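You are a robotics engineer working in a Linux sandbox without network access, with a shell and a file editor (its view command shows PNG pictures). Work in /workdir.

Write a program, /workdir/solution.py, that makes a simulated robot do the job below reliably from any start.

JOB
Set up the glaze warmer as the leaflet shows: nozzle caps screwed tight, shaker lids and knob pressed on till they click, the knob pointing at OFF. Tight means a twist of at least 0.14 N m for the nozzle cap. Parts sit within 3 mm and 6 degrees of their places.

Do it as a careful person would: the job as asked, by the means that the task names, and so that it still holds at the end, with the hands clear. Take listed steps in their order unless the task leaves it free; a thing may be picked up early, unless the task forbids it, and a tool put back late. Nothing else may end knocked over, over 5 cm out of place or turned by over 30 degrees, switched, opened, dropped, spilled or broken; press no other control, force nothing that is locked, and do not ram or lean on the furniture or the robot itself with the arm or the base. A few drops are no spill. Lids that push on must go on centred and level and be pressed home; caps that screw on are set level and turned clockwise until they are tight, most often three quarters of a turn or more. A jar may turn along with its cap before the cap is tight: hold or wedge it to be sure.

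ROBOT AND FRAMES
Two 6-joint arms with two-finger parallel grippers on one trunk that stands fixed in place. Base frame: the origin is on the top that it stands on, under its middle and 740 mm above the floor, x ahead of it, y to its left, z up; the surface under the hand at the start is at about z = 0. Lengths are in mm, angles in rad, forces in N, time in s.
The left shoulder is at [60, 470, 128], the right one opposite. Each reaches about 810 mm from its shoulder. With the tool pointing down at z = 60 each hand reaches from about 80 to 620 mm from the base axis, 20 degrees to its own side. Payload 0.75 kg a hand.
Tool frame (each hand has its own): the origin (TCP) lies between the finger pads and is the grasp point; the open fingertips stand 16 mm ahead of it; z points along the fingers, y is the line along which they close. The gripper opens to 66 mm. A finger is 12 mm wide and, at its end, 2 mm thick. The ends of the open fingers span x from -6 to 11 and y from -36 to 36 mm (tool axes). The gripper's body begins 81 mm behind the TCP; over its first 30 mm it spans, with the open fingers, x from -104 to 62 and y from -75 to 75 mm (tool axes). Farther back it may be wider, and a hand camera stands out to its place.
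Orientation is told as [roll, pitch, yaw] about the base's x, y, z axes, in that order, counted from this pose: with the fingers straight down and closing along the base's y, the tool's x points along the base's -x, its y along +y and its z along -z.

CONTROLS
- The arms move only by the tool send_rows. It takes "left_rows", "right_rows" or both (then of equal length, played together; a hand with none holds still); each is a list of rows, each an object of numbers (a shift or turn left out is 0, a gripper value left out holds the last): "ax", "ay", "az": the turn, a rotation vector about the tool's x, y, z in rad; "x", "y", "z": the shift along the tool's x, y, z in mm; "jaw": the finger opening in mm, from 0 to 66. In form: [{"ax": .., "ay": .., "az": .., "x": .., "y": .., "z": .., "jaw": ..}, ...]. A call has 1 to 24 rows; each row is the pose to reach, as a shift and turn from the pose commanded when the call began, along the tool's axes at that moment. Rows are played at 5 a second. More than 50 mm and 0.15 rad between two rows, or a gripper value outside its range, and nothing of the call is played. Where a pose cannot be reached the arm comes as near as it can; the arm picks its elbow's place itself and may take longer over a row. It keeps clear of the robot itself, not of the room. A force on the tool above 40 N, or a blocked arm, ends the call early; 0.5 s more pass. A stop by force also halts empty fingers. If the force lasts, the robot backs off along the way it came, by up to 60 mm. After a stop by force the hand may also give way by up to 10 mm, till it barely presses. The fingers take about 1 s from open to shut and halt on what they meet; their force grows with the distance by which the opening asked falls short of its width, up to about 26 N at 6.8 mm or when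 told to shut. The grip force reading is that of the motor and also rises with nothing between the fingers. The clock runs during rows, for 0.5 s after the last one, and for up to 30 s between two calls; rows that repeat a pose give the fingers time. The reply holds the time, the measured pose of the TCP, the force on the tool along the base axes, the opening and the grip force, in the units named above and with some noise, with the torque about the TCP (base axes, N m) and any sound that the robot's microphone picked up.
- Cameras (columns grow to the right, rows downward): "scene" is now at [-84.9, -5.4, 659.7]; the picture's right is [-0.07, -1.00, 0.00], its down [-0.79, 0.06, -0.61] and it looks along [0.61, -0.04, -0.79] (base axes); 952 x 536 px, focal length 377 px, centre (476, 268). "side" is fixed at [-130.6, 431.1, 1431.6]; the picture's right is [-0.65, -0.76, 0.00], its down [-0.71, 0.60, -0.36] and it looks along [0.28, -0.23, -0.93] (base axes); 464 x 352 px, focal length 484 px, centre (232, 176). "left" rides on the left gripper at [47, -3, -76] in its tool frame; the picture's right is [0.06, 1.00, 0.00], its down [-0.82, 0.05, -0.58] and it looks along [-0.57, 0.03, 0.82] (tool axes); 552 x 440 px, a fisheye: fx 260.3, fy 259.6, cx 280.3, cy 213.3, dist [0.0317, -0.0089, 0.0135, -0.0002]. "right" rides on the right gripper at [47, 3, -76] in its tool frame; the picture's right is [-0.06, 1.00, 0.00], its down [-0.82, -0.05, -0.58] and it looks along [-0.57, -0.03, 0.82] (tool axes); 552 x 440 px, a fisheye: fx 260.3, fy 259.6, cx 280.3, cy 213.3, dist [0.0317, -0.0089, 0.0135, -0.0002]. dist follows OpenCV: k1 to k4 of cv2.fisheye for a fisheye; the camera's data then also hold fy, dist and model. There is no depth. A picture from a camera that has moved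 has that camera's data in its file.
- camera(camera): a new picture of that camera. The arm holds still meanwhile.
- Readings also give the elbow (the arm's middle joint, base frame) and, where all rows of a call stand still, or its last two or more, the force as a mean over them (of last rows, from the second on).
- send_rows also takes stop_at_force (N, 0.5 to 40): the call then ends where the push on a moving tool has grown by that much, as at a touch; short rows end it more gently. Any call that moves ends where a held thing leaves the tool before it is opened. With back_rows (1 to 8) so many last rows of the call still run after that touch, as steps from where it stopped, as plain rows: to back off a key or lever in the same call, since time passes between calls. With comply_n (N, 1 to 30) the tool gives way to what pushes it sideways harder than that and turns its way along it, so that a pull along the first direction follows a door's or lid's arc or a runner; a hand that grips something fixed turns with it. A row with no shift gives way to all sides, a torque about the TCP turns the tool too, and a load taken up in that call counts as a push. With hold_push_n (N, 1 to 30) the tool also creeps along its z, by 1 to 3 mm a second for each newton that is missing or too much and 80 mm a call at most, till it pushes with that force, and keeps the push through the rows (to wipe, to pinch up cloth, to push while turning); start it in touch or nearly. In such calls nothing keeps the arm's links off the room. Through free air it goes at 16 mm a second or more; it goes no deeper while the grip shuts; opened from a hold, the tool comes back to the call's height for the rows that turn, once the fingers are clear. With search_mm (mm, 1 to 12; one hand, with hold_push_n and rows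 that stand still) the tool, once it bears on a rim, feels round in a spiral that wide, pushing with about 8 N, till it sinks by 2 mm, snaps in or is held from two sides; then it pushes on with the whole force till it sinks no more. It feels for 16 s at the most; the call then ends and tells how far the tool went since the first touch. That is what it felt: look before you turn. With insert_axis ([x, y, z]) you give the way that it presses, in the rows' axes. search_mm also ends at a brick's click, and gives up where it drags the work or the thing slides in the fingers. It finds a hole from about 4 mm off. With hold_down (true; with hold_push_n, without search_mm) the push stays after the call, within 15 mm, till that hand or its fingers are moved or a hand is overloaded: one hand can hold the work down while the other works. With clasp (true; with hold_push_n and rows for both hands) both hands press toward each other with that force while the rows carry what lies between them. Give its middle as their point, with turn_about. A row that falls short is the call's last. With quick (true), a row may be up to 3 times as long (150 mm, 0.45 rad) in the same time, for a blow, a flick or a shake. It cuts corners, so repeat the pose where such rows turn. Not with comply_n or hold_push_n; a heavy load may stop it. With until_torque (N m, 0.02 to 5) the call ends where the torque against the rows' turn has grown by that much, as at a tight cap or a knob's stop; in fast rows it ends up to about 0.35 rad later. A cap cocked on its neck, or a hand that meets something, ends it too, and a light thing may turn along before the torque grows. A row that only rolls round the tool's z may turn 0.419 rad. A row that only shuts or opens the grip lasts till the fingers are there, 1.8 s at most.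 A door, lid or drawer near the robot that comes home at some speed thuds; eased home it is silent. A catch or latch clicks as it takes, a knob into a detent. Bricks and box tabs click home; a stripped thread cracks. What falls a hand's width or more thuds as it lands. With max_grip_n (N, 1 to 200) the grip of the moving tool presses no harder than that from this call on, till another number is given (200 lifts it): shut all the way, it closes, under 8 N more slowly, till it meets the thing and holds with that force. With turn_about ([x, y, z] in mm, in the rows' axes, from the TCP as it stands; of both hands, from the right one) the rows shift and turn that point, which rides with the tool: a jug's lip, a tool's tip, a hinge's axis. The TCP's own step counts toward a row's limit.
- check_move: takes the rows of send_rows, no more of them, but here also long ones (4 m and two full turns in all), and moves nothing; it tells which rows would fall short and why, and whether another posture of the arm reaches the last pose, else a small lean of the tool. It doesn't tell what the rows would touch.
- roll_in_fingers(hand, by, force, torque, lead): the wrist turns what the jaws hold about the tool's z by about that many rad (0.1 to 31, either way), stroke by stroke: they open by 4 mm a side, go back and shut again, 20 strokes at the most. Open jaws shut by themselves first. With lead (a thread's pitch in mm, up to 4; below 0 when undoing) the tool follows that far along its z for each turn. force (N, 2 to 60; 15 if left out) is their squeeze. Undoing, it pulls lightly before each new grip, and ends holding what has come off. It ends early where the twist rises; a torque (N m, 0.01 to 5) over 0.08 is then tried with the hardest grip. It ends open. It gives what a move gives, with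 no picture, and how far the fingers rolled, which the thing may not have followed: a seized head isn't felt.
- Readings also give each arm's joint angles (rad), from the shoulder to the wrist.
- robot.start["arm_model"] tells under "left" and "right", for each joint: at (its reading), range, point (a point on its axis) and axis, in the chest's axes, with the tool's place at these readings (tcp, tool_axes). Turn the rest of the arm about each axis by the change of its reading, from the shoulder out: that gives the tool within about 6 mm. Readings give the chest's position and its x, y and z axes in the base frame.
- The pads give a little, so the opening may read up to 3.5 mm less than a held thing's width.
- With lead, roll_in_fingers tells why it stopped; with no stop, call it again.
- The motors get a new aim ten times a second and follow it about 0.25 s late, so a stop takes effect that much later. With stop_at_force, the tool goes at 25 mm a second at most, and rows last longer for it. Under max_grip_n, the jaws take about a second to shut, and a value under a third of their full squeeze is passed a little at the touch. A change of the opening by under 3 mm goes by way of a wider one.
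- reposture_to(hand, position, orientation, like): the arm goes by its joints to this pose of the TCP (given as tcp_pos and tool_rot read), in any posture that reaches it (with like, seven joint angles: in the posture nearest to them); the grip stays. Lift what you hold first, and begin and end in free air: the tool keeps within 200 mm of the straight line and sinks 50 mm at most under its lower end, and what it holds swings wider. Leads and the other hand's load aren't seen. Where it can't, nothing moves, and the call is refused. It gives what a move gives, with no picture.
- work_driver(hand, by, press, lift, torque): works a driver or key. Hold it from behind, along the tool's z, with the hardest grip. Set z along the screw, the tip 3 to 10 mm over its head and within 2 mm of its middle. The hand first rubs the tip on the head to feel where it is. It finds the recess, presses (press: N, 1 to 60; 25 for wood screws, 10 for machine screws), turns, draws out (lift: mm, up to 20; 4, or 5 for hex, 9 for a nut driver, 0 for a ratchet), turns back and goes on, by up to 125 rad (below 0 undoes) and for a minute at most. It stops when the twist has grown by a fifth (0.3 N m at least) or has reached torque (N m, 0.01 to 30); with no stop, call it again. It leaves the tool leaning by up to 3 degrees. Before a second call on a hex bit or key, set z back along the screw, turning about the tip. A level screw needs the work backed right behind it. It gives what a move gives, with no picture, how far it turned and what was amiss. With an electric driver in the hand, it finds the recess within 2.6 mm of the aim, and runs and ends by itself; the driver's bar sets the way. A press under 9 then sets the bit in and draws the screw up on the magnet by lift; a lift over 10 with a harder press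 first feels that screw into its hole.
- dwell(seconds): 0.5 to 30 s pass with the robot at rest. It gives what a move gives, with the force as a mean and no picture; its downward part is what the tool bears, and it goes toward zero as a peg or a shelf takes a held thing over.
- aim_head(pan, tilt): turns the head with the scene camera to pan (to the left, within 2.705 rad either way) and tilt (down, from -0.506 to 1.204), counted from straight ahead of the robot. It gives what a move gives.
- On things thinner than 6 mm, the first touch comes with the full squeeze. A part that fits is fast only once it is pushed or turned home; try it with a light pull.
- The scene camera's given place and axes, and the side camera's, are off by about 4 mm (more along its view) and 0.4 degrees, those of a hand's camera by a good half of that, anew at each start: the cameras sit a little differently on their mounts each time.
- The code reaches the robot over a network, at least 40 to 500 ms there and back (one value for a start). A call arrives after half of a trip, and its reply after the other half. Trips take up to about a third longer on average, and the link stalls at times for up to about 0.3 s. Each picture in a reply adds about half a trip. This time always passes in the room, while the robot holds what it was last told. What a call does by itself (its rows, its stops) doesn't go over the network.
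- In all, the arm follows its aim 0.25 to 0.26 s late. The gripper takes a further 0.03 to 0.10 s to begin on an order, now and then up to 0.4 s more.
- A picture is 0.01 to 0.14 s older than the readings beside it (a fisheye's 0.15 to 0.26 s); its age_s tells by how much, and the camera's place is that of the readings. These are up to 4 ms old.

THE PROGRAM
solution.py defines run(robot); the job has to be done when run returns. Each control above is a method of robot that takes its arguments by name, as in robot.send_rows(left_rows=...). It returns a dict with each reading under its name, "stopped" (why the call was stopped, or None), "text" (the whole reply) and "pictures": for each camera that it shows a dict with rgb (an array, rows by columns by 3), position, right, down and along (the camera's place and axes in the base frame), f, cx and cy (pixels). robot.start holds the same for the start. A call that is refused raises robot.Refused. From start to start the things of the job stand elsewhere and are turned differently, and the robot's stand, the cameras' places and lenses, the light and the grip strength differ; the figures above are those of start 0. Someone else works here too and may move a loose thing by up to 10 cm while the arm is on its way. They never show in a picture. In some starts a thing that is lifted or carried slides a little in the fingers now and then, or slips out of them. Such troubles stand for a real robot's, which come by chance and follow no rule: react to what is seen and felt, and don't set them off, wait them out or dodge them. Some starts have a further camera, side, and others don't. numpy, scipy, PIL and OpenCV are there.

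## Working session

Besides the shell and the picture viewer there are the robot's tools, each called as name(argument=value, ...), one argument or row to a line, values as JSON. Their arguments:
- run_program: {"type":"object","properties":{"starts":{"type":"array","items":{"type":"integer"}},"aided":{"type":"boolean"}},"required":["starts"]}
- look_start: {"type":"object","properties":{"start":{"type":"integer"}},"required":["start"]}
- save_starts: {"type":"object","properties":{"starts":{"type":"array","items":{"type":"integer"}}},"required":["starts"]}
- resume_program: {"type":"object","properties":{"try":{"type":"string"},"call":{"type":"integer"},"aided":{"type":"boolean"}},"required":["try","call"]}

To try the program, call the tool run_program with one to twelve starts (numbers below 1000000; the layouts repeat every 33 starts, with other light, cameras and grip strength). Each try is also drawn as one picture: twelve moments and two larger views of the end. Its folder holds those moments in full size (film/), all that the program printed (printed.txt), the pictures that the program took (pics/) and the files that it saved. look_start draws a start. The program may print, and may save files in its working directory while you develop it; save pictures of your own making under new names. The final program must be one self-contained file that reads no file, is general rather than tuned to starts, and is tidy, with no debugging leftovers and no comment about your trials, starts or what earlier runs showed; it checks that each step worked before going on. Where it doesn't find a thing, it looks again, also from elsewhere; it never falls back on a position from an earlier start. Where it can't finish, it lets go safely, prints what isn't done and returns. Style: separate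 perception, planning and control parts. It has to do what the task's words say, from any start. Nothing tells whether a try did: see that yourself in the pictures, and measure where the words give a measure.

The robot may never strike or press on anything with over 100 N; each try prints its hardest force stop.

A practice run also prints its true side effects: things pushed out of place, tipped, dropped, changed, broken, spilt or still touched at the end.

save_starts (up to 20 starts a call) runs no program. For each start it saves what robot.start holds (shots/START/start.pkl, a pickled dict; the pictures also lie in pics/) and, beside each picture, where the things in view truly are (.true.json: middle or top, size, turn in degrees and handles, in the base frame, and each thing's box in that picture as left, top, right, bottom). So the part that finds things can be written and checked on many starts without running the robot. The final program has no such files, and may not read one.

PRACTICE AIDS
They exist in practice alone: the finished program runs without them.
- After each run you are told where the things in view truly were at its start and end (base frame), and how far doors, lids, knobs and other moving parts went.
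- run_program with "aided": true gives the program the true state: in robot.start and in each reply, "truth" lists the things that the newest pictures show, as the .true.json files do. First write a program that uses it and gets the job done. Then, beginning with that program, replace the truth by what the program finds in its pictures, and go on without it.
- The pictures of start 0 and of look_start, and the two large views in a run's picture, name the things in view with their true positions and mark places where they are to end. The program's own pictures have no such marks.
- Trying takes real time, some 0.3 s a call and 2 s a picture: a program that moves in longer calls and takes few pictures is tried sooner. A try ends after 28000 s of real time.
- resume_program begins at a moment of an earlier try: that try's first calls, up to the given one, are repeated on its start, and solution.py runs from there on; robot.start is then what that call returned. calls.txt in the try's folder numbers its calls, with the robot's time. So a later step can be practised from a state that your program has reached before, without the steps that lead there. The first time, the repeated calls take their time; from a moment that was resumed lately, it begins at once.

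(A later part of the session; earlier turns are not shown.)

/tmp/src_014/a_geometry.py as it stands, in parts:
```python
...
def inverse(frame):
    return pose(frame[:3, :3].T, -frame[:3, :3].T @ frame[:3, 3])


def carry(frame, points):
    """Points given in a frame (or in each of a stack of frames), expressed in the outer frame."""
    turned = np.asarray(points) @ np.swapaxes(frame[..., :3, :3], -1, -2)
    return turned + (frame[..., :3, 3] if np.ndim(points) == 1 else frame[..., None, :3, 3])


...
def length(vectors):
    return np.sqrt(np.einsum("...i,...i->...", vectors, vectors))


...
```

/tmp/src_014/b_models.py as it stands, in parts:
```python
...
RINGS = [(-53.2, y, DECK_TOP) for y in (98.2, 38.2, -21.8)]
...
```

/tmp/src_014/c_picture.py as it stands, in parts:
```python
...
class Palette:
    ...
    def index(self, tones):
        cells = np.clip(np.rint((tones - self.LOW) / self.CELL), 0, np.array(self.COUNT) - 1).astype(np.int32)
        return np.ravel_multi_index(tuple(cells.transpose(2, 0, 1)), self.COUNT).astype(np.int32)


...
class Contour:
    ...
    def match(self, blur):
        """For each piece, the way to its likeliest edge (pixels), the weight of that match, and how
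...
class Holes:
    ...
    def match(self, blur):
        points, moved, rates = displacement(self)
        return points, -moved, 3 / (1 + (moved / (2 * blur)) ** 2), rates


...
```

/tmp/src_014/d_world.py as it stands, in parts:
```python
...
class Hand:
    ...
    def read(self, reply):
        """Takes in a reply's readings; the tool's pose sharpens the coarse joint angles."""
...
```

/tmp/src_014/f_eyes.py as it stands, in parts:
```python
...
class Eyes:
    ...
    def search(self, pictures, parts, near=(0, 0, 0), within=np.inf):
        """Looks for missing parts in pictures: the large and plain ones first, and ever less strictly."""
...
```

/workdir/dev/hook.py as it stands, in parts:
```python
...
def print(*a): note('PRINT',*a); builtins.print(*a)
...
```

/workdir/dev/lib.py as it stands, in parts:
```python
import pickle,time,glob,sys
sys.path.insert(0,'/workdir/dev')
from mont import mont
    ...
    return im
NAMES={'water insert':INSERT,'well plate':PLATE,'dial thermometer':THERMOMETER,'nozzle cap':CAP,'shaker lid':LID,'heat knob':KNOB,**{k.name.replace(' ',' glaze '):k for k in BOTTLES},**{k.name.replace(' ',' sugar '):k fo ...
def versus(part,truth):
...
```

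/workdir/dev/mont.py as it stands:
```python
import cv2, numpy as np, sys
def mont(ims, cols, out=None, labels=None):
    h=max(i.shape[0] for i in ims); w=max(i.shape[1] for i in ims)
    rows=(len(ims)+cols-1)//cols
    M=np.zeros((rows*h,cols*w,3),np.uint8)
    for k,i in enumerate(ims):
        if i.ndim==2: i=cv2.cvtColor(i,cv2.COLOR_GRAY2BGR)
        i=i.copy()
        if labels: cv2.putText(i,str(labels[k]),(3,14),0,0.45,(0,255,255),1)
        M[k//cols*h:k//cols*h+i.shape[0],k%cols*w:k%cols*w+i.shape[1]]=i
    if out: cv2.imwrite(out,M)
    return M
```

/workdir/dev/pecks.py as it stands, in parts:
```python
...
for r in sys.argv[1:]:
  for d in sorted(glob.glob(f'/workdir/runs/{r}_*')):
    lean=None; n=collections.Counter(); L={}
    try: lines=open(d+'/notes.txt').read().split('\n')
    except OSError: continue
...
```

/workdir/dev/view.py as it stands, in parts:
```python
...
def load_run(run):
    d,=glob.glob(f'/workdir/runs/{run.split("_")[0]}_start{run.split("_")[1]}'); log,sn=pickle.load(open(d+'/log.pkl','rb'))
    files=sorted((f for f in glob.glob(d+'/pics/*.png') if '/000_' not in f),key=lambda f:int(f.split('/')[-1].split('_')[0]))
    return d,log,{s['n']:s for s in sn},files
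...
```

```bash
cd /workdir && cat > dev/hosts.py <<'E'
import sys; sys.path.insert(0,'/workdir/dev')
from lib import *
import re
rows=[]
for r in sys.argv[1:]:
  for d in sorted(glob.glob(f'/workdir/runs/{r}_*')):
    try: log,snaps=pickle.load(open(d+'/log.pkl','rb'))
    except Exception: continue
    sn={s['n']:s for s in snaps}; ns=sorted(sn)
    pl=[t['centre'] for t in log[0][2]['truth'] if t['name']=='well plate'][0]; origin=np.array([pl[0]-45,pl[1]-285,0])
    for l in open(d+'/notes.txt'):
        m=re.match(r'(\d+) \d+\s+PECK lid of the (\w+) shaker (\d) (\S+) (\S+)',l)
        if not m: continue
        n=int(m[1]); k=['red','yellow','blue'].index(m[2]); n0=ns[ns.index(n)-1]
        s=sn[n0]; P=inverse(s['warmer'])@s['parts'][5+k][0]
        tr=[t for t in log[n0][2]['truth'] if m[2] in t['name']]
        if not tr: continue
        t=np.subtract(tr[0]['centre'],origin)[:2]-RINGS[k][:2]
        s1=sn[n]; L=inverse(s1['warmer'])@s1['parts'][s1['load']][0]
        tl=min((np.subtract(x['centre'],origin) for x in log[n][2]['truth'] if x['name']=='shaker lid'),key=lambda c:length(c-carry(L,8*Z)))
        rows.append((d[-11:],k,int(m[3]),float(m[4]),float(m[5]),t,carry(P,60*Z)[:2]-RINGS[k][:2],P[:2,3]-RINGS[k][:2],L[:2,3]-RINGS[k][:2],tl[:2]-RINGS[k][:2]))
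first=[r for r in rows if r[2]==0]
T=np.array([r[5] for r in first]); E=np.array([r[6] for r in first]); F=np.array([r[7] for r in first])
ok=length(E)<3
print(len(first),'true mean',T[ok].mean(0),'sd',T[ok].std(0),'top-true',(E-T)[ok].mean(0),(E-T)[ok].std(0),'foot-true',(F-T)[ok].mean(0),(F-T)[ok].std(0),'half',(F/2-T)[ok].std(0))
for k in range(3): print(k,T[ok&(np.array([r[1] for r in first])==k)].mean(0),E[ok&(np.array([r[1] for r in first])==k)].mean(0))
good=np.array([r[8] for r in rows if r[4]<-2.8]); print('lid est when in',good.mean(0),good.std(0))
for r in first:
    if r[4]>-2.8: print(r[:5],'true',r[5],'top',r[6],'foot',r[7],'lid est',r[8],'lid true',r[9])
import collections
b=collections.defaultdict(list)
for r in first: b[min(int(length(r[6]-good.mean(0))/.4),6)].append(r[4]<-2.8)
for k in sorted(b): print('aim off nominal %.1f'%(k*.4),len(b[k]),np.mean(b[k]).round(2))
E
OMP_NUM_THREADS=1 python3 dev/hosts.py 010 013 014
```

```text
104 true mean [0.08 0.67] sd [0.83 0.94] top-true [-0.09 -0.77] [0.73 0.95] foot-true [ 0.09 -1.24] [0.79 1.01] half [0.78 0.93]
0 [0.26 0.44] [-0.04 -0.09]
1 [0.14 0.83] [0.19 0.  ]
2 [-0.17  0.74] [-0.19 -0.23]
lid est when in [-0.06 -0.07] [0.61 1.03]
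('010_start15', 1, 0, -3.8, -1.3) true [-0.8  0.8] top [-0.45  0.33] foot [-0.3  -0.92] lid est [-0.46  1.48] lid true [0.2 1.8]
('010_start16', 0, 0, -1.0, -0.9) true [-0.8  2.8] top [-0.06  0.37] foot [-0.   -0.42] lid est [0.5 0.8] lid true [0.2 2.8]
('/010_start2', 1, 0, -3.6, -1.7) true [0.2 0.8] top [ 0.47 -0.27] foot [0.63 0.08] lid est [0.98 1.18] lid true [1.2 2.8]
('010_start23', 0, 0, -5.0, -0.3) true [ 0.2 -0.2] top [ 0.14 -0.49] foot [ 0.33 -1.  ] lid est [0.63 1.39] lid true [1.2 2.8]
('010_start23', 0, 0, -1.9, -1.7) true [1.2 0.8] top [0.99 0.94] foot [0.74 0.19] lid est [1.1  1.42] lid true [1.2 1.8]
('010_start23', 1, 0, -2.2, -1.7) true [ 0.2 -0.2] top [-0.07 -0.01] foot [-0.61 -0.46] lid est [0.74 1.52] lid true [1.2 1.8]
('010_start27', 1, 0, -4.2, -1.1) true [1.2 0.8] top [0.55 0.31] foot [ 0.52 -0.69] lid est [1.15 1.53] lid true [1.2 2.8]
('/010_start9', 0, 0, -1.0, -0.9) true [0.2 0.8] top [0.72 0.41] foot [ 0.61 -0.77] lid est [0.05 1.54] lid true [0.2 2.8]
('013_start35', 1, 0, -2.6, -1.8) true [0.2 0.8] top [0.35 0.21] foot [ 0.63 -0.34] lid est [0.47 1.54] lid true [0.2 2.8]
('013_start35', 2, 0, -1.8, -1.2) true [-0.8  0.8] top [-0.62  0.3 ] foot [-0.37 -0.31] lid est [-0.79  2.07] lid true [-0.8  2.8]
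('013_start36', 1, 0, -5.7, 0.9) true [1.2 0.8] top [0.56 0.05] foot [ 0.09 -0.46] lid est [2.52 4.09] lid true [3.2 5.8]
('013_start47', 0, 0, -2.5, -1.1) true [1.2 0.8] top [0.34 0.29] foot [ 0.68 -0.69] lid est [-0.27  1.23] lid true [0.2 1.8]
('013_start60', 1, 0, -5.2, -0.9) true [ 1.2 -0.2] top [0.44 0.3 ] foot [ 0.88 -0.44] lid est [0.57 0.79] lid true [1.2 1.8]
('013_start62', 0, 0, -3.3, -1.3) true [1.2 0.8] top [0.4  0.14] foot [ 0.6  -0.87] lid est [1.16 1.76] lid true [1.2 2.8]
('013_start62', 1, 0, -7.5, -1.2) true [0.2 0.8] top [0.54 0.28] foot [ 0.46 -0.81] lid est [1.02 1.18] lid true [1.2 1.8]
('013_start64', 0, 0, -3.1, -0.6) true [-0.8 -1.2] top [-0.85 -0.9 ] foot [-0.55 -1.18] lid est [-1.21  0.98] lid true [-0.8  1.8]
('013_start64', 1, 0, -7.7, -0.6) true [0.2 0.8] top [0.14 0.24] foot [ 0.28 -0.54] lid est [0.56 1.98] lid true [1.2 2.8]
('014_start67', 0, 0, -6.3, -0.5) true [ 0.2 -0.2] top [-0.62  0.42] foot [-0.37 -1.1 ] lid est [-0.48  0.88] lid true [0.2 1.8]
('014_start73', 2, 0, -2.4, -0.3) true [ 0.2 -1.2] top [-0.8   0.31] foot [-0.36  0.88] lid est [-0.09  1.52] lid true [0.2 1.8]
('014_start73', 2, 0, 0.8, 1.6) true [0.2 0.8] top [-2.08  5.58] foot [-0.99  4.31] lid est [-1.7   5.71] lid true [-1.8  5.8]
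('014_start73', 2, 0, 0.1, 0.8) true [0.2 0.8] top [0.07 5.82] foot [0.54 4.29] lid est [0.75 6.56] lid true [1.2 6.8]
('014_start73', 2, 0, -3.0, -0.5) true [0.2 0.8] top [1.72 5.93] foot [1.23 5.05] lid est [1.59 7.56] lid true [2.2 8.8]
('014_start73', 2, 0, -3.2, -1.8) true [1.2 0.8] top [0.33 1.33] foot [0.42 0.79] lid est [0.91 1.3 ] lid true [1.2 1.8]
('014_start73', 2, 0, 3.6, 4.5) true [ 1.2 -0.2] top [-3.37 11.28] foot [-2.01  7.09] lid est [-2.58  9.43] lid true [-1.8  9.8]
('014_start73', 2, 0, 0.2, 1.2) true [-0.8 -0.2] top [-3.75 14.73] foot [-2.17  8.9 ] lid est [ 1.14 14.59] lid true [ 3.2 18.8]
('014_start76', 0, 0, -2.2, -2.1) true [1.2 0.8] top [0.79 0.03] foot [ 0.96 -0.38] lid est [0.39 0.18] lid true [0.2 0.8]
('014_start76', 0, 0, 0.9, 1.4) true [0.2 0.8] top [5.55 3.38] foot [3.47 1.03] lid est [4.76 3.61] lid true [5.2 4.8]
('014_start76', 0, 0, 1.0, 1.6) true [0.2 0.8] top [-0.74  8.13] foot [-0.28  4.06] lid est [-0.36  8.61] lid true [0.2 9.8]
('014_start77', 0, 0, -7.0, -2.0) true [-0.8  1.8] top [-0.3  -0.09] foot [-0.13 -1.36] lid est [-0.23  0.33] lid true [0.2 3.8]
('014_start84', 0, 0, 0.9, 1.1) true [1.2 0.8] top [0.53 0.21] foot [ 0.4  -0.89] lid est [1.32 1.72] lid true [1.2 2.8]
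('014_start93', 0, 0, -2.2, -1.7) true [-0.8  1.8] top [-0.36 -0.69] foot [-0.18 -1.39] lid est [-1.03 -0.76] lid true [-0.8  2.8]
aim off nominal 0.0 25 0.88
aim off nominal 0.4 45 0.64
aim off nominal 0.8 20 0.8
aim off nominal 1.2 6 0.67
aim off nominal 1.6 1 1.0
aim off nominal 2.4 7 0.0
```

```bash
cd /workdir && for s in 66 67 70 72 76; do echo == $s; grep -A60 "provoking" runs/014_start$s/notes.txt | grep -E "confirm|SEATED|PRINT|pic|PLAN|MISSED" | head -12 | cut -c1-200; grep -E "confirm nozzle|SEATED cap" runs/014_start$s/notes.txt | tail -6; done
```

```text
== 66
297 612 PRINT provoking a lean 3
301 620    pic 93 nozzle cap true [ 51.0 -45.0 167.0] tilt 7 yaw 154.0 est-true [-3.1 -0.5 -0.5] tilt 0.4
301 620  confirm nozzle cap 0.61 0.74 [-0.1 -0.4 -0.6  6.4 -0.0 -1.0] [-0.2  7.8 -0.0  6.3  0.2  0.2]
301 620 NOT SEATED cap of the pandan bottle
302 620    pic 94 pandan bottle true [ 42.0 -45.0  99.0] tilt 7 yaw 180.0 est-true [ 3.1  0.0 -1.5] tilt 0.9
302 620  confirm pandan bottle 0.75 0.84 [0.1 0.4 1.0 2.0 0.4 0.1] [ 0.4  7.1  2.7 -7.4  0.8  3.6]
302 620 PRINT the cap of the pandan bottle doesn't sit in its place
304 628    pic 95 nozzle cap true [ 51.0 -45.0 167.0] tilt 7 yaw 154.0 est-true [-0.9 -0.6  0.5] tilt 2.8
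304 628  confirm nozzle cap 0.64 0.74 [ 0.6  2.7 -3.4  3.5  0.5  0.3] [0.1 7.3 0.0 2.2 0.4 0.6]
304 628 SEATED cap of the pandan bottle
304 628 PLAN red shaker right [110.0 200.0   0.0] cost 9.1 lean 45 45 [ 121.0 -196.5   19.5]
307 639    pic 96 red shaker true [-154.0 -220.0   20.0] tilt 90 yaw 90.0 est-true [-0.3 -0.7 -0.5] tilt 89.8
465 940  confirm nozzle cap 0.85 0.84 [-0.1 -0.0  0.3 -0.6 -1.5  0.5] [-0.4 -0.3 -0.0 -0.8 -1.2  1.6]
465 940 SEATED cap of the chocolate bottle
467 942  confirm nozzle cap 0.90 0.91 [-0.1  0.0 -1.2 -0.4 -1.1  0.4] [-0.3 -0.1  0.0 -0.6 -0.9  1.2]
467 942 SEATED cap of the strawberry bottle
469 946  confirm nozzle cap 0.66 0.71 [-0.4  1.9  0.5  0.9  0.6  0.2] [-0.4  5.4 -0.0 -0.4  0.6  0.3]
469 946 SEATED cap of the pandan bottle
== 67
310 619 PRINT provoking a lean 2
314 627    pic 98 nozzle cap true [ 44.0 -47.0 165.0] tilt 0 yaw -15.0 est-true [-0.1  2.4  5.2] tilt 0.4
314 627  confirm nozzle cap 0.64 0.76 [-0.2  0.3  7.6  1.9  1.2 -1.1] [ 0.2  0.2 -0.0  1.0 -0.3 -6.2]
314 627 NOT SEATED cap of the pandan bottle
315 627    pic 99 pandan bottle true [ 44.0 -47.0  97.0] tilt 0 yaw 90.0 est-true [-0.4  1.9  1.3] tilt 1.3
315 627  confirm pandan bottle 0.85 0.87 [-0.2  0.1  1.3  0.3 -0.5 -0.0] [-3.6 -1.7  2.0  2.9 -6.0 -0.3]
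315 627 PRINT the cap of the pandan bottle doesn't sit in its place
317 635    pic 100 nozzle cap true [ 44.0 -47.0 165.0] tilt 0 yaw -15.0 est-true [-1.9 -0.8  5.4] tilt 0.6
317 635  confirm nozzle cap 0.68 0.71 [ 0.1 -0.6 -2.6 -1.2 -1.4 -1.0] [-0.2 -0.3  0.0 -0.6 -0.4 -3.7]
317 635 SEATED cap of the pandan bottle
317 635 PLAN red shaker right [170.0 220.0   0.0] cost 9.1 lean 45 45 [ 171.0 -251.2   19.9]
319 644    pic 101 red shaker true [-155.0 -231.0   20.0] tilt 90 yaw -90.0 est-true [ 0.8  0.2 -0.1] tilt 89.6
489 958  confirm nozzle cap 0.88 0.89 [-0.0 -0.1  0.1  0.0 -0.9  0.6] [-0.4 -0.4  0.0 -0.2 -0.6  1.6]
489 958 SEATED cap of the chocolate bottle
491 961  confirm nozzle cap 0.89 0.89 [ 0.0  0.0  0.2  0.8 -0.6  0.4] [-0.1 -0.2 -0.0  0.7 -0.5  1.0]
491 961 SEATED cap of the strawberry bottle
493 964  confirm nozzle cap 0.74 0.65 [-0.3 -0.5  0.2 -0.4  0.7 -1.0] [-10.4  -3.3  -0.0   1.1  -3.9  -2.4]
493 964 SEATED cap of the pandan bottle
== 70
294 521 PRINT provoking a lean 2
298 527    pic 93 nozzle cap true [ 41.0 -45.0 165.0] tilt 0 yaw -151.0 est-true [ 1.3 -0.3  1.7] tilt 0.1
298 527  confirm nozzle cap 0.75 0.55 [-0.0  0.1  1.8 -1.9 -0.5 -0.5] [-3.5  5.7  0.0 -1.0 -2.0 22.1]
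298 527 SEATED cap of the pandan bottle
298 527 PLAN red shaker left final cost 1.1 lean 15 15 [ 124.7 -138.2   30.0]
301 535    pic 94 red shaker true [-150.0 -212.0   30.0] tilt 0 yaw 168.0 est-true [ 0.0 -0.4  0.2] tilt 0.1
303 537    pic 95 red shaker true [-150.0 -212.0   30.0] tilt 0 yaw 168.0 est-true [-0.3 -0.3  0.1] tilt 0.1
306 543    pic 96 red shaker true [-52.0  99.0 109.0] tilt 0 yaw -164.0 est-true [-0.1 -1.6  0.2] tilt 0.7
308 545    pic 97 red shaker true [-53.0 100.0  90.0] tilt 0 yaw -163.0 est-true [ 0.7 -1.7  0.7] tilt 0.3
313 552    pic 98 red shaker true [-53.0 100.0  77.0] tilt 0 yaw -163.0 est-true [-0.1 -1.1  0.8] tilt 0.3
315 553    pic 99 red shaker true [-53.0  99.0  74.0] tilt 0 yaw -163.0 est-true [ 0.6 -1.0  0.5] tilt 0.6
318 557    pic 100 red shaker true [-52.0  99.0  74.0] tilt 0 yaw -163.0 est-true [-0.3 -1.0  0.2] tilt 0.7
439 763  confirm nozzle cap 0.89 0.89 [-0.1  0.3  0.9  0.3 -0.5  0.3] [-0.3  0.4  0.0  0.2 -0.4  0.7]
439 763 SEATED cap of the chocolate bottle
441 766  confirm nozzle cap 0.88 0.88 [-0.2  0.1  0.3  0.4 -0.2  0.5] [-0.5  0.1  0.0  0.2  0.1  1.4]
441 766 SEATED cap of the strawberry bottle
443 768  confirm nozzle cap 0.82 0.83 [-0.2  0.2  0.6 -0.0  0.2 -0.5] [-0.0  0.6  0.0  0.3 -0.5 -2.4]
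443 768 SEATED cap of the pandan bottle
== 72
325 566 PRINT provoking a lean 3
329 572    pic 94 nozzle cap true [ 51.0  75.0 167.0] tilt 7 yaw -1.0 est-true [-7.8 -1.0  0.7] tilt 0.0
329 572  confirm nozzle cap 0.33 0.43 [0.0 0.0 0.0 0.0 0.0 0.0] [-5.4 -3.1  0.0  1.2 -9.7 11.0]
329 572 NOT SEATED cap of the chocolate bottle
330 572    pic 95 chocolate bottle true [43.0 75.0 99.0] tilt 7 yaw -91.0 est-true [ 3.4 -0.8 -1.2] tilt 0.8
330 572  confirm chocolate bottle 0.48 0.50 [ 0.2  0.6  2.3  2.6 -0.0  0.1] [14.0 -4.1  1.0  8.8 14.3 34.3]
330 572 PRINT the chocolate bottle doesn't stand upright in its well
332 580    pic 96 chocolate bottle true [43.0 75.0 99.0] tilt 7 yaw -91.0 est-true [ 3.5 -2.0 -0.6] tilt 1.6
332 580  confirm chocolate bottle 0.73 0.90 [-0.1  1.6  0.1  2.5 -1.2  0.2] [ 0.2  7.2  0.1 -6.9 -0.3  1.0]
332 580 NOT SEATED chocolate bottle
332 580 PLAN chocolate bottle left final cost 0.4 lean 7 0 [376.9 146.1  98.8]
334 584    pic 97 chocolate bottle true [43.0 75.0 99.0] tilt 7 yaw -91.0 est-true [ 0.1 -1.6  0.2] tilt 6.9
566 950  confirm nozzle cap 0.75 0.76 [-0.3  0.2 -1.1  0.4  0.2 -0.3] [-0.8  0.5 -0.0  0.8 -0.3 -1.8]
566 950 SEATED cap of the chocolate bottle
568 952  confirm nozzle cap 0.76 0.77 [-0.4  0.4 -0.7  0.4  0.1  0.6] [-1.0  0.3 -0.0 -0.2  0.6  2.6]
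568 952 SEATED cap of the strawberry bottle
570 955  confirm nozzle cap 0.65 0.66 [-0.2 -0.1 -0.3 -0.0 -0.9  0.7] [-1.1 -0.6  0.0 -0.5 -0.3  3.1]
570 955 SEATED cap of the pandan bottle
== 76
338 877 PRINT provoking a lean 1
342 885    pic 106 nozzle cap true [ 45.0  76.0 165.0] tilt 0 yaw -121.0 est-true [-1.7 -0.8  2.0] tilt 0.4
342 885  confirm nozzle cap 0.65 0.76 [ 0.1 -0.4 -3.7  0.5 -0.7 -0.7] [ 3.7 -5.0 -0.0  2.2  1.1 -3.8]
342 885 SEATED cap of the chocolate bottle
342 885 PLAN nozzle cap right final cost 0.9 lean 0 0 [ 315.4 -334.8   33.3]
345 895    pic 107 nozzle cap true [  91.0 -314.0   33.0] tilt 0 yaw 179.0 est-true [-0.1 -0.3  0.3] tilt 0.1
347 898    pic 108 nozzle cap true [  91.0 -314.0   33.0] tilt 0 yaw 179.0 est-true [-0.3 -0.2  0.3] tilt 0.2
351 907    pic 109 nozzle cap true [ 40.0  18.0 199.0] tilt 0 yaw -165.0 est-true [-0.7 -0.1  0.3] tilt 0.3
353 910    pic 110 nozzle cap true [ 42.0  16.0 182.0] tilt 0 yaw -164.0 est-true [-1.1 -0.6  0.4] tilt 0.1
359 920    pic 111 nozzle cap true [ 43.0  16.0 171.0] tilt 0 yaw -165.0 est-true [-1.4  0.1  0.5] tilt 0.2
362 924    pic 112 nozzle cap true [ 42.0  17.0 171.0] tilt 0 yaw -165.0 est-true [-0.5 -0.6  0.4] tilt 0.5
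362 924  confirm nozzle cap 0.69 0.71 [-0.1 -0.5 -0.4  0.1  0.6  0.9] [-0.0 -1.2 -0.0 -0.1  0.4  2.1]
751 1641  confirm nozzle cap 0.85 0.86 [-0.1 -0.0 -1.4 -0.9  0.1 -0.6] [ 0.0  0.3  0.0 -0.8 -0.5 -2.1]
751 1641 SEATED cap of the chocolate bottle
753 1644  confirm nozzle cap 0.93 0.93 [ 0.0 -0.0  0.1 -0.2 -1.1  0.4] [-0.2 -0.1  0.0 -0.3 -0.9  0.9]
753 1644 SEATED cap of the strawberry bottle
755 1647  confirm nozzle cap 0.90 0.90 [-0.1  0.1  1.0  0.2 -0.8  0.5] [-0.5 -0.2  0.0  0.2 -0.5  1.5]
755 1647 SEATED cap of the pandan bottle
```

```bash
cd /workdir && cat > dev/confirms.py <<'E'
import sys,glob,re,numpy as np
for r in sys.argv[1:]:
  for d in sorted(glob.glob(f'/workdir/runs/{r}_*')):
    last=''
    for l in open(d+'/notes.txt'):
        if '   pic' in l: last=l
        m=re.match(r'(\d+) \d+\s+confirm (.*?) (\S+) (\S+) \[(.*?)\] \[(.*?)\]',l)
        if m:
            a,b=float(m[3]),float(m[4]); t=np.array(m[6].split(),float); s=np.array(m[5].split(),float)
            if not a>.58 or (b>a+.02 and (np.linalg.norm(t[:3])>4 or np.linalg.norm(t[3:])>3.5)) or np.linalg.norm(s[3:])>2.5: print(d[-11:],m[1],m[2],a,b,'snug %.1f'%np.linalg.norm(s[3:]),'loose %.1f deg %.1f mm'%(np.linalg.norm(t[:3]),np.linalg.norm(t[3:])),re.search(r'true .*yaw',last)[0] if 'true' in last else '')
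E
python3 dev/confirms.py 013 014; grep -c " confirm" runs/01[34]*/notes.txt | awk -F: '{s+=$2} END {print s}'
```

```text
014_start66 301 nozzle cap 0.61 0.74 snug 6.5 loose 7.8 deg 6.3 mm true [ 51.0 -45.0 167.0] tilt 7 yaw
014_start66 302 pandan bottle 0.75 0.84 snug 2.0 loose 7.6 deg 8.3 mm true [ 42.0 -45.0  99.0] tilt 7 yaw
014_start66 304 nozzle cap 0.64 0.74 snug 3.5 loose 7.3 deg 2.3 mm true [ 51.0 -45.0 167.0] tilt 7 yaw
014_start66 461 thermometer 0.84 0.87 snug 1.1 loose 6.5 deg 8.3 mm true [ 42.0 -88.0  87.0] tilt 0 yaw
014_start66 469 nozzle cap 0.66 0.71 snug 1.1 loose 5.4 deg 0.8 mm true [ 50.0 -45.0 167.0] tilt 6 yaw
014_start67 314 nozzle cap 0.64 0.76 snug 2.5 loose 0.3 deg 6.3 mm true [ 44.0 -47.0 165.0] tilt 0 yaw
014_start67 317 nozzle cap 0.68 0.71 snug 2.1 loose 0.4 deg 3.8 mm true [ 44.0 -47.0 165.0] tilt 0 yaw
014_start67 485 thermometer 0.83 0.91 snug 0.8 loose 6.6 deg 8.5 mm true [ 42.0 -89.0  87.0] tilt 0 yaw
014_start72 101 thermometer 0.7 0.74 snug 1.9 loose 2.3 deg 5.0 mm true [ 42.0 -89.0  87.0] tilt 0 yaw
014_start72 180 strawberry bottle 0.84 0.9 snug 1.8 loose 0.2 deg 4.1 mm true [42.0 15.0 97.0] tilt 0 yaw
014_start72 329 nozzle cap 0.33 0.43 snug 0.0 loose 6.2 deg 14.7 mm true [ 51.0  75.0 167.0] tilt 7 yaw
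014_start72 330 chocolate bottle 0.48 0.5 snug 2.6 loose 14.6 deg 38.2 mm true [43.0 75.0 99.0] tilt 7 yaw
014_start72 332 chocolate bottle 0.73 0.9 snug 2.8 loose 7.2 deg 7.0 mm true [43.0 75.0 99.0] tilt 7 yaw
014_start72 562 thermometer 0.8 0.87 snug 1.5 loose 6.7 deg 9.4 mm true [ 40.0 -89.0  87.0] tilt 0 yaw
014_start73 703 blue shaker 0.24 0.36 snug 0.0 loose 7.2 deg 19.3 mm true [-53.0  39.0  75.0] tilt 2 yaw
014_start74 454 thermometer 0.84 0.87 snug 2.7 loose 5.9 deg 5.9 mm true [ 42.0 -89.0  87.0] tilt 0 yaw
014_start76 342 nozzle cap 0.65 0.76 snug 1.1 loose 6.2 deg 4.5 mm true [ 45.0  76.0 165.0] tilt 0 yaw
014_start76 424 yellow shaker 0.68 0.72 snug 0.6 loose 4.2 deg 3.6 mm true [-53.0  38.0  74.0] tilt 0 yaw
014_start76 445 blue shaker 0.51 0.65 snug 0.8 loose 5.1 deg 5.3 mm true [-52.0 -21.0  74.0] tilt 0 yaw
014_start76 448 blue shaker 0.43 0.56 snug 0.9 loose 17.6 deg 19.1 mm true [-52.0 -21.0  74.0] tilt 0 yaw
014_start93 170 thermometer 0.72 0.75 snug 2.6 loose 3.1 deg 5.8 mm true [ 39.0 -85.0  87.0] tilt 0 yaw
014_start94 144 strawberry bottle 0.81 0.86 snug 1.2 loose 0.1 deg 3.7 mm true [43.0 15.0 97.0] tilt 0 yaw
014_start94 165 pandan bottle 0.77 0.85 snug 1.5 loose 0.4 deg 4.2 mm true [ 43.0 -45.0  97.0] tilt 0 yaw
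014_start94 311 nozzle cap 0.78 0.82 snug 0.3 loose 7.1 deg 2.8 mm true [ 43.0  15.0 165.0] tilt 0 yaw
014_start94 510 thermometer 0.9 0.94 snug 2.8 loose 5.3 deg 8.3 mm true [ 40.0 -89.0  87.0] tilt 0 yaw
504
```

```bash
cd /workdir && awk '$1>=60 && $1<=190' runs/014_start76/notes.txt | grep -E "PLAN|PECK|confirm|press|SEATED|PRINT|TEXT|MISSED| gap |pic|found therm|look" | grep -v route | cut -c1-230 | head -90
```

```text
61 150    look l [ 0.2 -0.0 -0.1 -0.2 -0.3  0.3] sd [0.0 0.0 0.0 0.1 0.2 0.1] warm0.89 shaknan nozznan 
61 150    pic 22 well plate true [ 43.0  -1.0 121.0] tilt 7 yaw -91.0 est-true [-1.2 -0.5  1.2] tilt 7.8
64 156    look l [ 0.0  0.1  0.0  0.6 -0.4  0.0] sd [0.0 0.0 0.0 0.1 0.1 0.1] warm0.90 heatnan 
64 156    pic 23 well plate true [43.0  2.0 97.0] tilt 0 yaw -89.0 est-true [-0.6 -0.8  0.8] tilt 0.4
64 156  PECK well plate 0 -7.9 -7.4
66 159    look l [ 0.1 -0.0 -0.0 -0.2  0.1 -0.0] sd [0.0 0.0 0.0 0.1 0.1 0.1] warm0.89 heat0.67 
66 159    pic 24 well plate true [44.0  0.0 97.0] tilt 1 yaw -89.0 est-true [-1.2 -0.1  0.9] tilt 0.1
69 163    look l [ 0.1 -0.0 -0.0 -0.1 -0.3 -0.1] sd [0.0 0.0 0.0 0.1 0.2 0.1] warm0.83 well0.85 nozznan shaknan heatnan nozz0.77 
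69 163    pic 25 well plate true [44.0  0.0 97.0] tilt 0 yaw -89.0 est-true [-1.1 -0.2  0.4] tilt 0.2
69 163  confirm well plate 0.85 0.85 [-0.1 -0.1  0.1  0.4  0.4  0.6] [-0.0 -0.7  0.1  0.4  0.4  0.8]
69 163 SEATED well plate
69 163 PLAN thermometer right [ 510.0 -517.6    1.2] cost 8.5 lean 13 13 [384.7 -88.3  21.7]
72 180    look r [-0.6 -0.7  0.4  0.1  0.9 -0.6] sd [0.1 0.1 0.0 0.1 0.2 0.2] warm0.97 ther0.79 well0.92 nozz0.81 heat0.93 
72 180    pic 26 thermometer true [160.0 -68.0  22.0] tilt 77 yaw -71.0 est-true [-0.1 -1.2 -0.4] tilt 77.4
74 183    look r [ 0.2 -0.1  0.8 -0.4 -3.6 -0.3] sd [0.1 0.1 0.0 0.1 0.3 0.2] warm0.90 ther0.79 nozz0.70 heat0.92 
74 183    pic 27 thermometer true [160.0 -68.0  22.0] tilt 77 yaw -71.0 est-true [ 0.0 -2.0 -0.6] tilt 77.7
76 188  gap 31.1 33.0 0.0
77 191 TEXT send_rows heard: thud
77 191 PRINT stopped in row 11 (right hand): the held thing left the tool; the commanded pose is now the measured one
83 201    look r [-0.2  0.3 -0.1 -0.3  1.3  2.2] sd [0.1 0.1 0.0 0.3 0.2 0.4] warm0.95 heat0.90 well0.89 
84 206 PLAN thermometer right final cost 9.0 lean 22 60 [353.8 -64.3  21.6]
86 222    look r [ 0.5  0.4  0.7 -3.0 -0.3 -4.6] sd [0.1 0.0 0.1 0.1 0.3 0.1] warm0.80 ther0.26 well0.92 nozz0.81 heat0.90 shak0.84 nozz0.82 shak0.95 
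86 222    look r [ 0.5  0.4  0.7 -3.0 -0.3 -4.6] sd [0.1 0.0 0.1 0.1 0.3 0.1] warm0.81 well0.92 nozz0.81 heat0.90 shak0.83 nozz0.82 shak0.95 
86 222    MISSED thermometer lost [353.8 -64.3  21.6] focus
86 222    pic 30 thermometer true [126.0 -73.0  51.0] tilt 180 yaw -164.0 est-true [  3.4  28.0 -29.4] tilt 77.3
86 222 PRINT the thermometer isn't where it was
91 236    look r [ 0.4 -0.3 -0.1 -2.0 -0.1 -2.9] sd [0.0 0.0 0.0 0.1 0.1 0.2] warm0.89 well0.78 heat0.89 pand0.93 
92 240 PLAN thermometer right [ 510.0 -517.6    1.2] cost 11.0 lean 20 13 [369.4 -72.7  21.6]
94 255    look r [ 0.2  0.0  0.2 -1.3  0.2 -2.4] sd [0.1 0.0 0.0 0.1 0.2 0.1] warm0.95 ther0.32 well0.85 heat0.91 pandnan 
94 255    look r [ 0.2 -0.0  0.2 -1.4  0.2 -2.4] sd [0.1 0.1 0.0 0.1 0.2 0.1] warm0.93 well0.85 heat0.91 pandnan 
94 255    MISSED thermometer lost [369.4 -72.7  21.6] focus
94 255    pic 33 thermometer true [126.0 -73.0  51.0] tilt 180 yaw -164.0 est-true [ 18.9  19.6 -29.4] tilt 77.3
94 255 PRINT the thermometer isn't where it was
99 268    look r [ 0.1 -0.1  0.1 -0.8  0.2 -0.6] sd [0.0 0.0 0.0 0.2 0.1 0.2] warm0.92 well0.85 heat0.89 pand0.95 
100 273 PLAN thermometer right [ 510.0 -517.6    1.2] cost 12.4 lean 20 13 [366.5 -70.0  21.6]
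102 288    look r [-0.1  0.2  0.0  0.5  0.2  0.6] sd [0.1 0.0 0.0 0.1 0.2 0.1] warm0.91 ther0.31 well0.88 heat0.89 stranan pandnan 
102 288    look r [-0.1  0.2  0.0  0.5  0.2  0.6] sd [0.1 0.0 0.0 0.1 0.2 0.1] warm0.91 well0.88 heat0.90 stranan pandnan 
102 288    MISSED thermometer lost [366.5 -70.0  21.6] focus
102 288    pic 36 thermometer true [126.0 -73.0  51.0] tilt 180 yaw -164.0 est-true [ 16.0  22.3 -29.4] tilt 77.3
102 288 PRINT the thermometer isn't where it was
107 302    look r [ 0.0 -0.0  0.0 -0.1  0.1 -0.3] sd [0.0 0.0 0.0 0.1 0.1 0.2] warm0.91 well0.83 heat0.89 pand0.95 
108 306 PLAN thermometer right [ 510.0 -517.6    1.2] cost 15.0 lean 20 13 [367.4 -70.7  21.5]
110 327    look r [-0.0  0.1 -0.0  0.5 -0.2  0.1] sd [0.1 0.0 0.0 0.1 0.2 0.1] warm0.90 ther0.33 well0.83 heat0.90 pandnan 
110 327    look r [ 0.0  0.1 -0.0  0.5 -0.2  0.1] sd [0.1 0.0 0.0 0.1 0.2 0.1] warm0.90 well0.82 heat0.89 pandnan 
110 327    MISSED thermometer lost [367.4 -70.7  21.5] focus
110 327    pic 39 thermometer true [126.0 -73.0  51.0] tilt 180 yaw -164.0 est-true [ 16.9  21.6 -29.5] tilt 77.3
110 327 PRINT the thermometer isn't where it was
115 340    look r [ 0.0 -0.1 -0.0  0.2 -0.3 -0.0] sd [0.0 0.0 0.0 0.1 0.1 0.2] warm0.92 well0.84 heat0.90 pand0.96 
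116 345 PLAN thermometer right [ 510.0 -517.6    1.2] cost 14.9 lean 20 13 [366.9 -70.4  21.6]
118 364    look r [ 0.0  0.0 -0.0  0.2 -0.2  0.2] sd [0.1 0.0 0.0 0.1 0.2 0.1] warm0.90 ther0.34 well0.86 heat0.89 pandnan 
118 364    look r [ 0.0 -0.0 -0.0  0.1 -0.1  0.2] sd [0.1 0.0 0.0 0.1 0.2 0.1] warm0.91 well0.86 heat0.89 pandnan 
118 364    MISSED thermometer lost [366.9 -70.4  21.6] focus
118 364    pic 42 thermometer true [126.0 -73.0  51.0] tilt 180 yaw -164.0 est-true [ 16.4  21.9 -29.4] tilt 77.3
118 364 PRINT the thermometer isn't where it was
123 377    look r [ 0.0 -0.0  0.0 -0.4  0.1 -0.0] sd [0.0 0.0 0.0 0.2 0.1 0.2] warm0.92 well0.85 heat0.90 pand0.97 
124 382 PLAN thermometer right [ 510.0 -517.6    1.2] cost 16.0 lean 20 13 [366.5 -70.2  21.6]
126 402    look r [-0.1 -0.0  0.0 -0.1 -0.1  0.1] sd [0.1 0.0 0.0 0.1 0.2 0.1] warm0.91 ther0.32 well0.85 heat0.91 pandnan 
126 402    look r [-0.1 -0.0  0.0 -0.1 -0.1  0.1] sd [0.1 0.0 0.0 0.1 0.2 0.1] warm0.92 well0.85 heat0.91 pandnan 
126 402    MISSED thermometer lost [366.5 -70.2  21.6] focus
126 402    pic 45 thermometer true [126.0 -73.0  51.0] tilt 180 yaw -164.0 est-true [ 16.1  22.1 -29.4] tilt 77.3
126 402 PRINT the thermometer isn't where it was
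131 415    look r [ 0.0 -0.1 -0.0 -0.1 -0.1 -0.3] sd [0.0 0.0 0.0 0.1 0.1 0.2] warm0.92 well0.84 heat0.90 pand0.97 
137 430    look l [ 0.1  0.1 -0.1  0.0 -0.5 -0.7] sd [0.0 0.0 0.0 0.3 0.2 0.3] warm0.90 choc0.88 pand0.85 well0.76 stra0.86 red 0.88 nozznan shaknan 
139 434    look l [ 0.1  0.0  0.0 -0.1 -0.5  0.3] sd [0.0 0.1 0.0 0.3 0.2 0.2] warm0.89 well0.77 stra0.87 
141 438    look l [-0.5 -0.1  0.1 -1.3  1.3 -0.4] sd [0.1 0.1 0.1 0.9 0.6 0.6] warm0.88 choc0.83 well0.75 nozznan 
143 442    look l [-0.0  0.1  0.0  0.8 -0.4  0.5] sd [0.1 0.1 0.1 0.9 0.6 0.3] warm1.00 choc0.75 pand0.92 
146 449    look r [ 0.0 -0.1  0.1 -1.2 -0.8 -1.3] sd [0.0 0.1 0.0 0.3 0.2 0.3] warm0.89 red 0.86 shak0.83 shak0.89 nozz0.91 nozz0.95 well0.70 heat0.87 
148 453    look r [-0.0 -0.2  0.0 -1.7 -0.5 -0.6] sd [0.0 0.1 0.0 0.4 0.3 0.2] warm0.87 nozz0.87 shak0.90 nozz0.89 red 0.93 shak0.92 nozz0.95 heat0.88 
150 456    look r [ 0.1 -0.3  0.0 -0.0  0.4 -1.1] sd [0.2 0.2 0.1 0.9 1.0 0.7] warm0.96 nozz0.90 nozz0.87 heat0.90 
152 461    look r [-0.3 -0.4 -0.1 -0.7  2.1 -0.5] sd [0.1 0.1 0.1 0.6 0.7 0.4] warm0.89 blue0.79 yell0.83 nozz0.89 red 0.89 shak0.83 shak0.76 nozz0.93 
153 465 found thermometer False [366.5 -70.2  21.6] 77 0.32
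153 465 PRINT the thermometer isn't to be seen
157 485    look r [ 0.0  0.0  0.0 -0.2  0.3 -0.6] sd [0.0 0.0 0.0 0.2 0.1 0.2] warm0.91 well0.85 heat0.89 pand0.92 
158 490 PLAN thermometer right [ 510.0 -517.6    1.2] cost 21.5 lean 20 13 [367.8 -70.8  21.6]
160 511    look r [-0.0  0.0 -0.0 -0.1 -0.0 -0.0] sd [0.1 0.0 0.0 0.1 0.2 0.1] warm0.91 ther0.32 well0.85 heat0.90 pandnan 
160 511    look r [-0.0  0.0 -0.0 -0.1 -0.0 -0.0] sd [0.1 0.0 0.0 0.1 0.2 0.1] warm0.91 well0.85 heat0.90 pandnan 
160 511    MISSED thermometer lost [367.8 -70.8  21.6] focus
160 511    pic 59 thermometer true [126.0 -73.0  51.0] tilt 180 yaw -164.0 est-true [ 17.3  21.5 -29.4] tilt 77.3
160 511 PRINT the thermometer isn't where it was
160 511 PLAN chocolate bottle left final cost 0.4 lean 0 0 [180.9 273.1  71.2]
163 524    look l [ 0.2  0.5 -0.1  0.9 -1.5  1.1] sd [0.1 0.0 0.0 0.2 0.3 0.1] warm0.94 choc0.90 pand0.93 
163 524    pic 60 chocolate bottle true [-42.0 294.0  71.0] tilt 0 yaw 166.0 est-true [ 0.4 -0.6  0.2] tilt 0.1
165 527    look l [ 0.0  0.0 -0.0 -0.4  0.0  0.4] sd [0.1 0.0 0.0 0.1 0.3 0.1] warm0.95 choc0.88 pand0.95 
165 527    pic 61 chocolate bottle true [-42.0 294.0  71.0] tilt 0 yaw 166.0 est-true [ 0.4 -0.6  0.2] tilt 0.3
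167 531  gap 41.4 42.0 0.0
169 536    look l [ 0.1 -0.1 -0.2 -0.3 -1.6 -1.4] sd [0.0 0.0 0.0 0.2 0.2 0.1] warm0.88 well0.87 pand0.98 stra0.93 nozznan shaknan heat0.81 shak0.96 
169 536    pic 62 chocolate bottle true [ 44.0  75.0 172.0] tilt 0 yaw 90.0 est-true [-0.7 -1.1  0.2] tilt 0.8
171 539    look l [ 0.1  0.0 -0.1  0.0 -0.3 -0.5] sd [0.0 0.0 0.0 0.2 0.1 0.1] warm0.90 well0.85 stra0.96 nozznan shaknan heat0.83 shak0.97 nozz0.86 
171 539    pic 63 chocolate bottle true [ 44.0  75.0 153.0] tilt 0 yaw 91.0 est-true [-0.6 -0.9 -0.5] tilt 0.5
176 548    look l [ 0.0 -0.1  0.0  0.3 -0.4  0.3] sd [0.0 0.0 0.0 0.2 0.1 0.1] warm0.88 well0.84 stra0.97 nozznan shaknan heat0.85 shak0.85 nozz0.85 
```

```bash
cd /workdir && cat > dev/drops.py <<'E'
import sys; sys.path.insert(0,'/workdir/dev')
from lib import *
import re
for r in sys.argv[1:]:
  for d in sorted(glob.glob(f'/workdir/runs/{r}_*')):
    try: lines=open(d+'/notes.txt').read().split('\n'); log,sn=pickle.load(open(d+'/log.pkl','rb'))
    except Exception: continue
    for i,l in enumerate(lines):
        if 'left the tool' in l and 'in mount' not in l:
            n=int(l.split()[0]); before=[x for x in lines[:i] if '   pic' in x][-1]; m=re.search(r'pic \d+ (.*?) true (\[.*?\] tilt \d+)',before)
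            after=[x for x in lines[i:] if '   pic' in x and m[1] in x][:1]
            h='left' if 'left hand' in l else 'right'; rows=log[n][1][h+'_rows']
            print(d[-11:],n,l.split()[1],m[1],m[2],'->',re.search(r'true (\[.*?\] tilt \d+)',after[0])[1] if after else None,l.split('PRINT')[1][11:19],'of',len(rows),'tcp',log[n-1][2].get(h+'_tcp_pos'),log[n][2][h+'_tcp_pos'],'thud' if 'thud' in log[n][2]['text'] else '')
E
OMP_NUM_THREADS=1 python3 dev/drops.py 007 008 010 013 014
```

```text
008_start19 31 81 water insert [194.0 365.0  55.0] tilt 0 -> [139.0 274.0  61.0] tilt 5  row 12  of 17 tcp [488.9, 329.3, 94.2] [449.2, 116.8, 234.1] thud
/008_start6 225 420 strawberry bottle [-177.0  197.0   21.0] tilt 90 -> [-176.0  211.0   21.0] tilt 90  row 3 ( of 23 tcp [114.5, 295.7, 51.4] [98.4, 298.1, 79.5] 
/010_start3 196 403 pandan bottle [-34.0 321.0  71.0] tilt 0 -> [-35.0 317.0  71.0] tilt 0  row 9 ( of 19 tcp [291.5, 401.4, 106.7] [333.3, 350.2, 297.4] 
/010_start3 493 954 blue shaker [-132.0 -301.0   30.0] tilt 0 -> [-150.0 -234.0   20.0] tilt 90  row 10  of 12 tcp [194.3, -219.2, 44.8] [260.6, -25.0, 114.9] 
/010_start9 80 158 well plate [ 41.0  -2.0 108.0] tilt 21 -> [ 17.0 113.0 106.0] tilt 10  row 9 ( of 17 tcp None [242.5, 123.3, 175.0] 
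013_start47 32 97 water insert [190.0 366.0  55.0] tilt 0 -> [167.0 375.0  55.0] tilt 0  row 9 ( of 18 tcp [432.0, 357.4, 94.6] [440.8, 265.0, 230.7] 
013_start60 125 257 strawberry bottle [-190.0  293.0   21.0] tilt 90 -> [-188.0  293.0   21.0] tilt 90  row 4 ( of 5 tcp None [91.9, 326.6, 32.0] 
013_start64 97 195 chocolate bottle [-35.0 216.0  71.0] tilt 0 -> [-37.0 217.0  71.0] tilt 0  row 8 ( of 17 tcp [292.1, 245.0, 105.5] [312.1, 215.3, 193.3] 
014_start67 357 720 yellow shaker [ -35.0 -291.0   42.0] tilt 0 -> [ -43.0 -277.0   42.0] tilt 0  row 9 ( of 21 tcp [294.1, -308.7, 58.9] [310.6, -278.8, 232.9] 
014_start76 77 191 thermometer [160.0 -68.0  22.0] tilt 77 -> [126.0 -73.0  51.0] tilt 180  row 11  of 14 tcp [356.0, -89.3, 40.2] [407.3, -148.0, 247.7] thud
014_start77 85 195 thermometer [  54.0 -465.0   10.0] tilt 77 -> [  74.0 -497.0   10.0] tilt 77  row 9 ( of 23 tcp [356.8, -518.5, 16.7] [363.7, -491.1, 204.9] 
014_start93 31 91 water insert [150.0 285.0  55.0] tilt 0 -> [ 76.0 263.0  64.0] tilt 7  row 10  of 13 tcp [388.9, 310.5, 92.3] [363.4, 140.9, 187.7] 
014_start93 203 443 strawberry bottle [-202.0  299.0   21.0] tilt 90 -> [-129.0  264.0   59.0] tilt 180  row 11  of 17 tcp [99.8, 333.4, 30.1] [174.0, 274.0, 197.1] 
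014_start93 304 698 pandan bottle [-89.0 246.0  71.0] tilt 0 -> [-91.0 247.0  71.0] tilt 0  row 8 ( of 20 tcp [185.9, 278.5, 105.8] [215.2, 229.3, 253.6] 
014_start94 479 869 heat knob [ 245.0 -241.0   11.0] tilt 121 -> [  -3.0 -215.0   23.0] tilt 0  row 17  of 17 tcp [229.1, -180.8, 368.9] [261.2, -143.5, 53.4] 
014_start97 352 763 yellow shaker [ -52.0 -377.0   42.0] tilt 0 -> [  44.0 -346.0   42.0] tilt 0  row 11  of 13 tcp [273.8, -345.8, 59.8] [358.3, -301.5, 349.4] thud
014_start97 365 790 yellow shaker [  44.0 -346.0   42.0] tilt 0 -> [  30.0 -331.0   42.0] tilt 0  row 11  of 22 tcp [368.7, -316.4, 59.2] [395.8, -233.0, 276.2] thud
```

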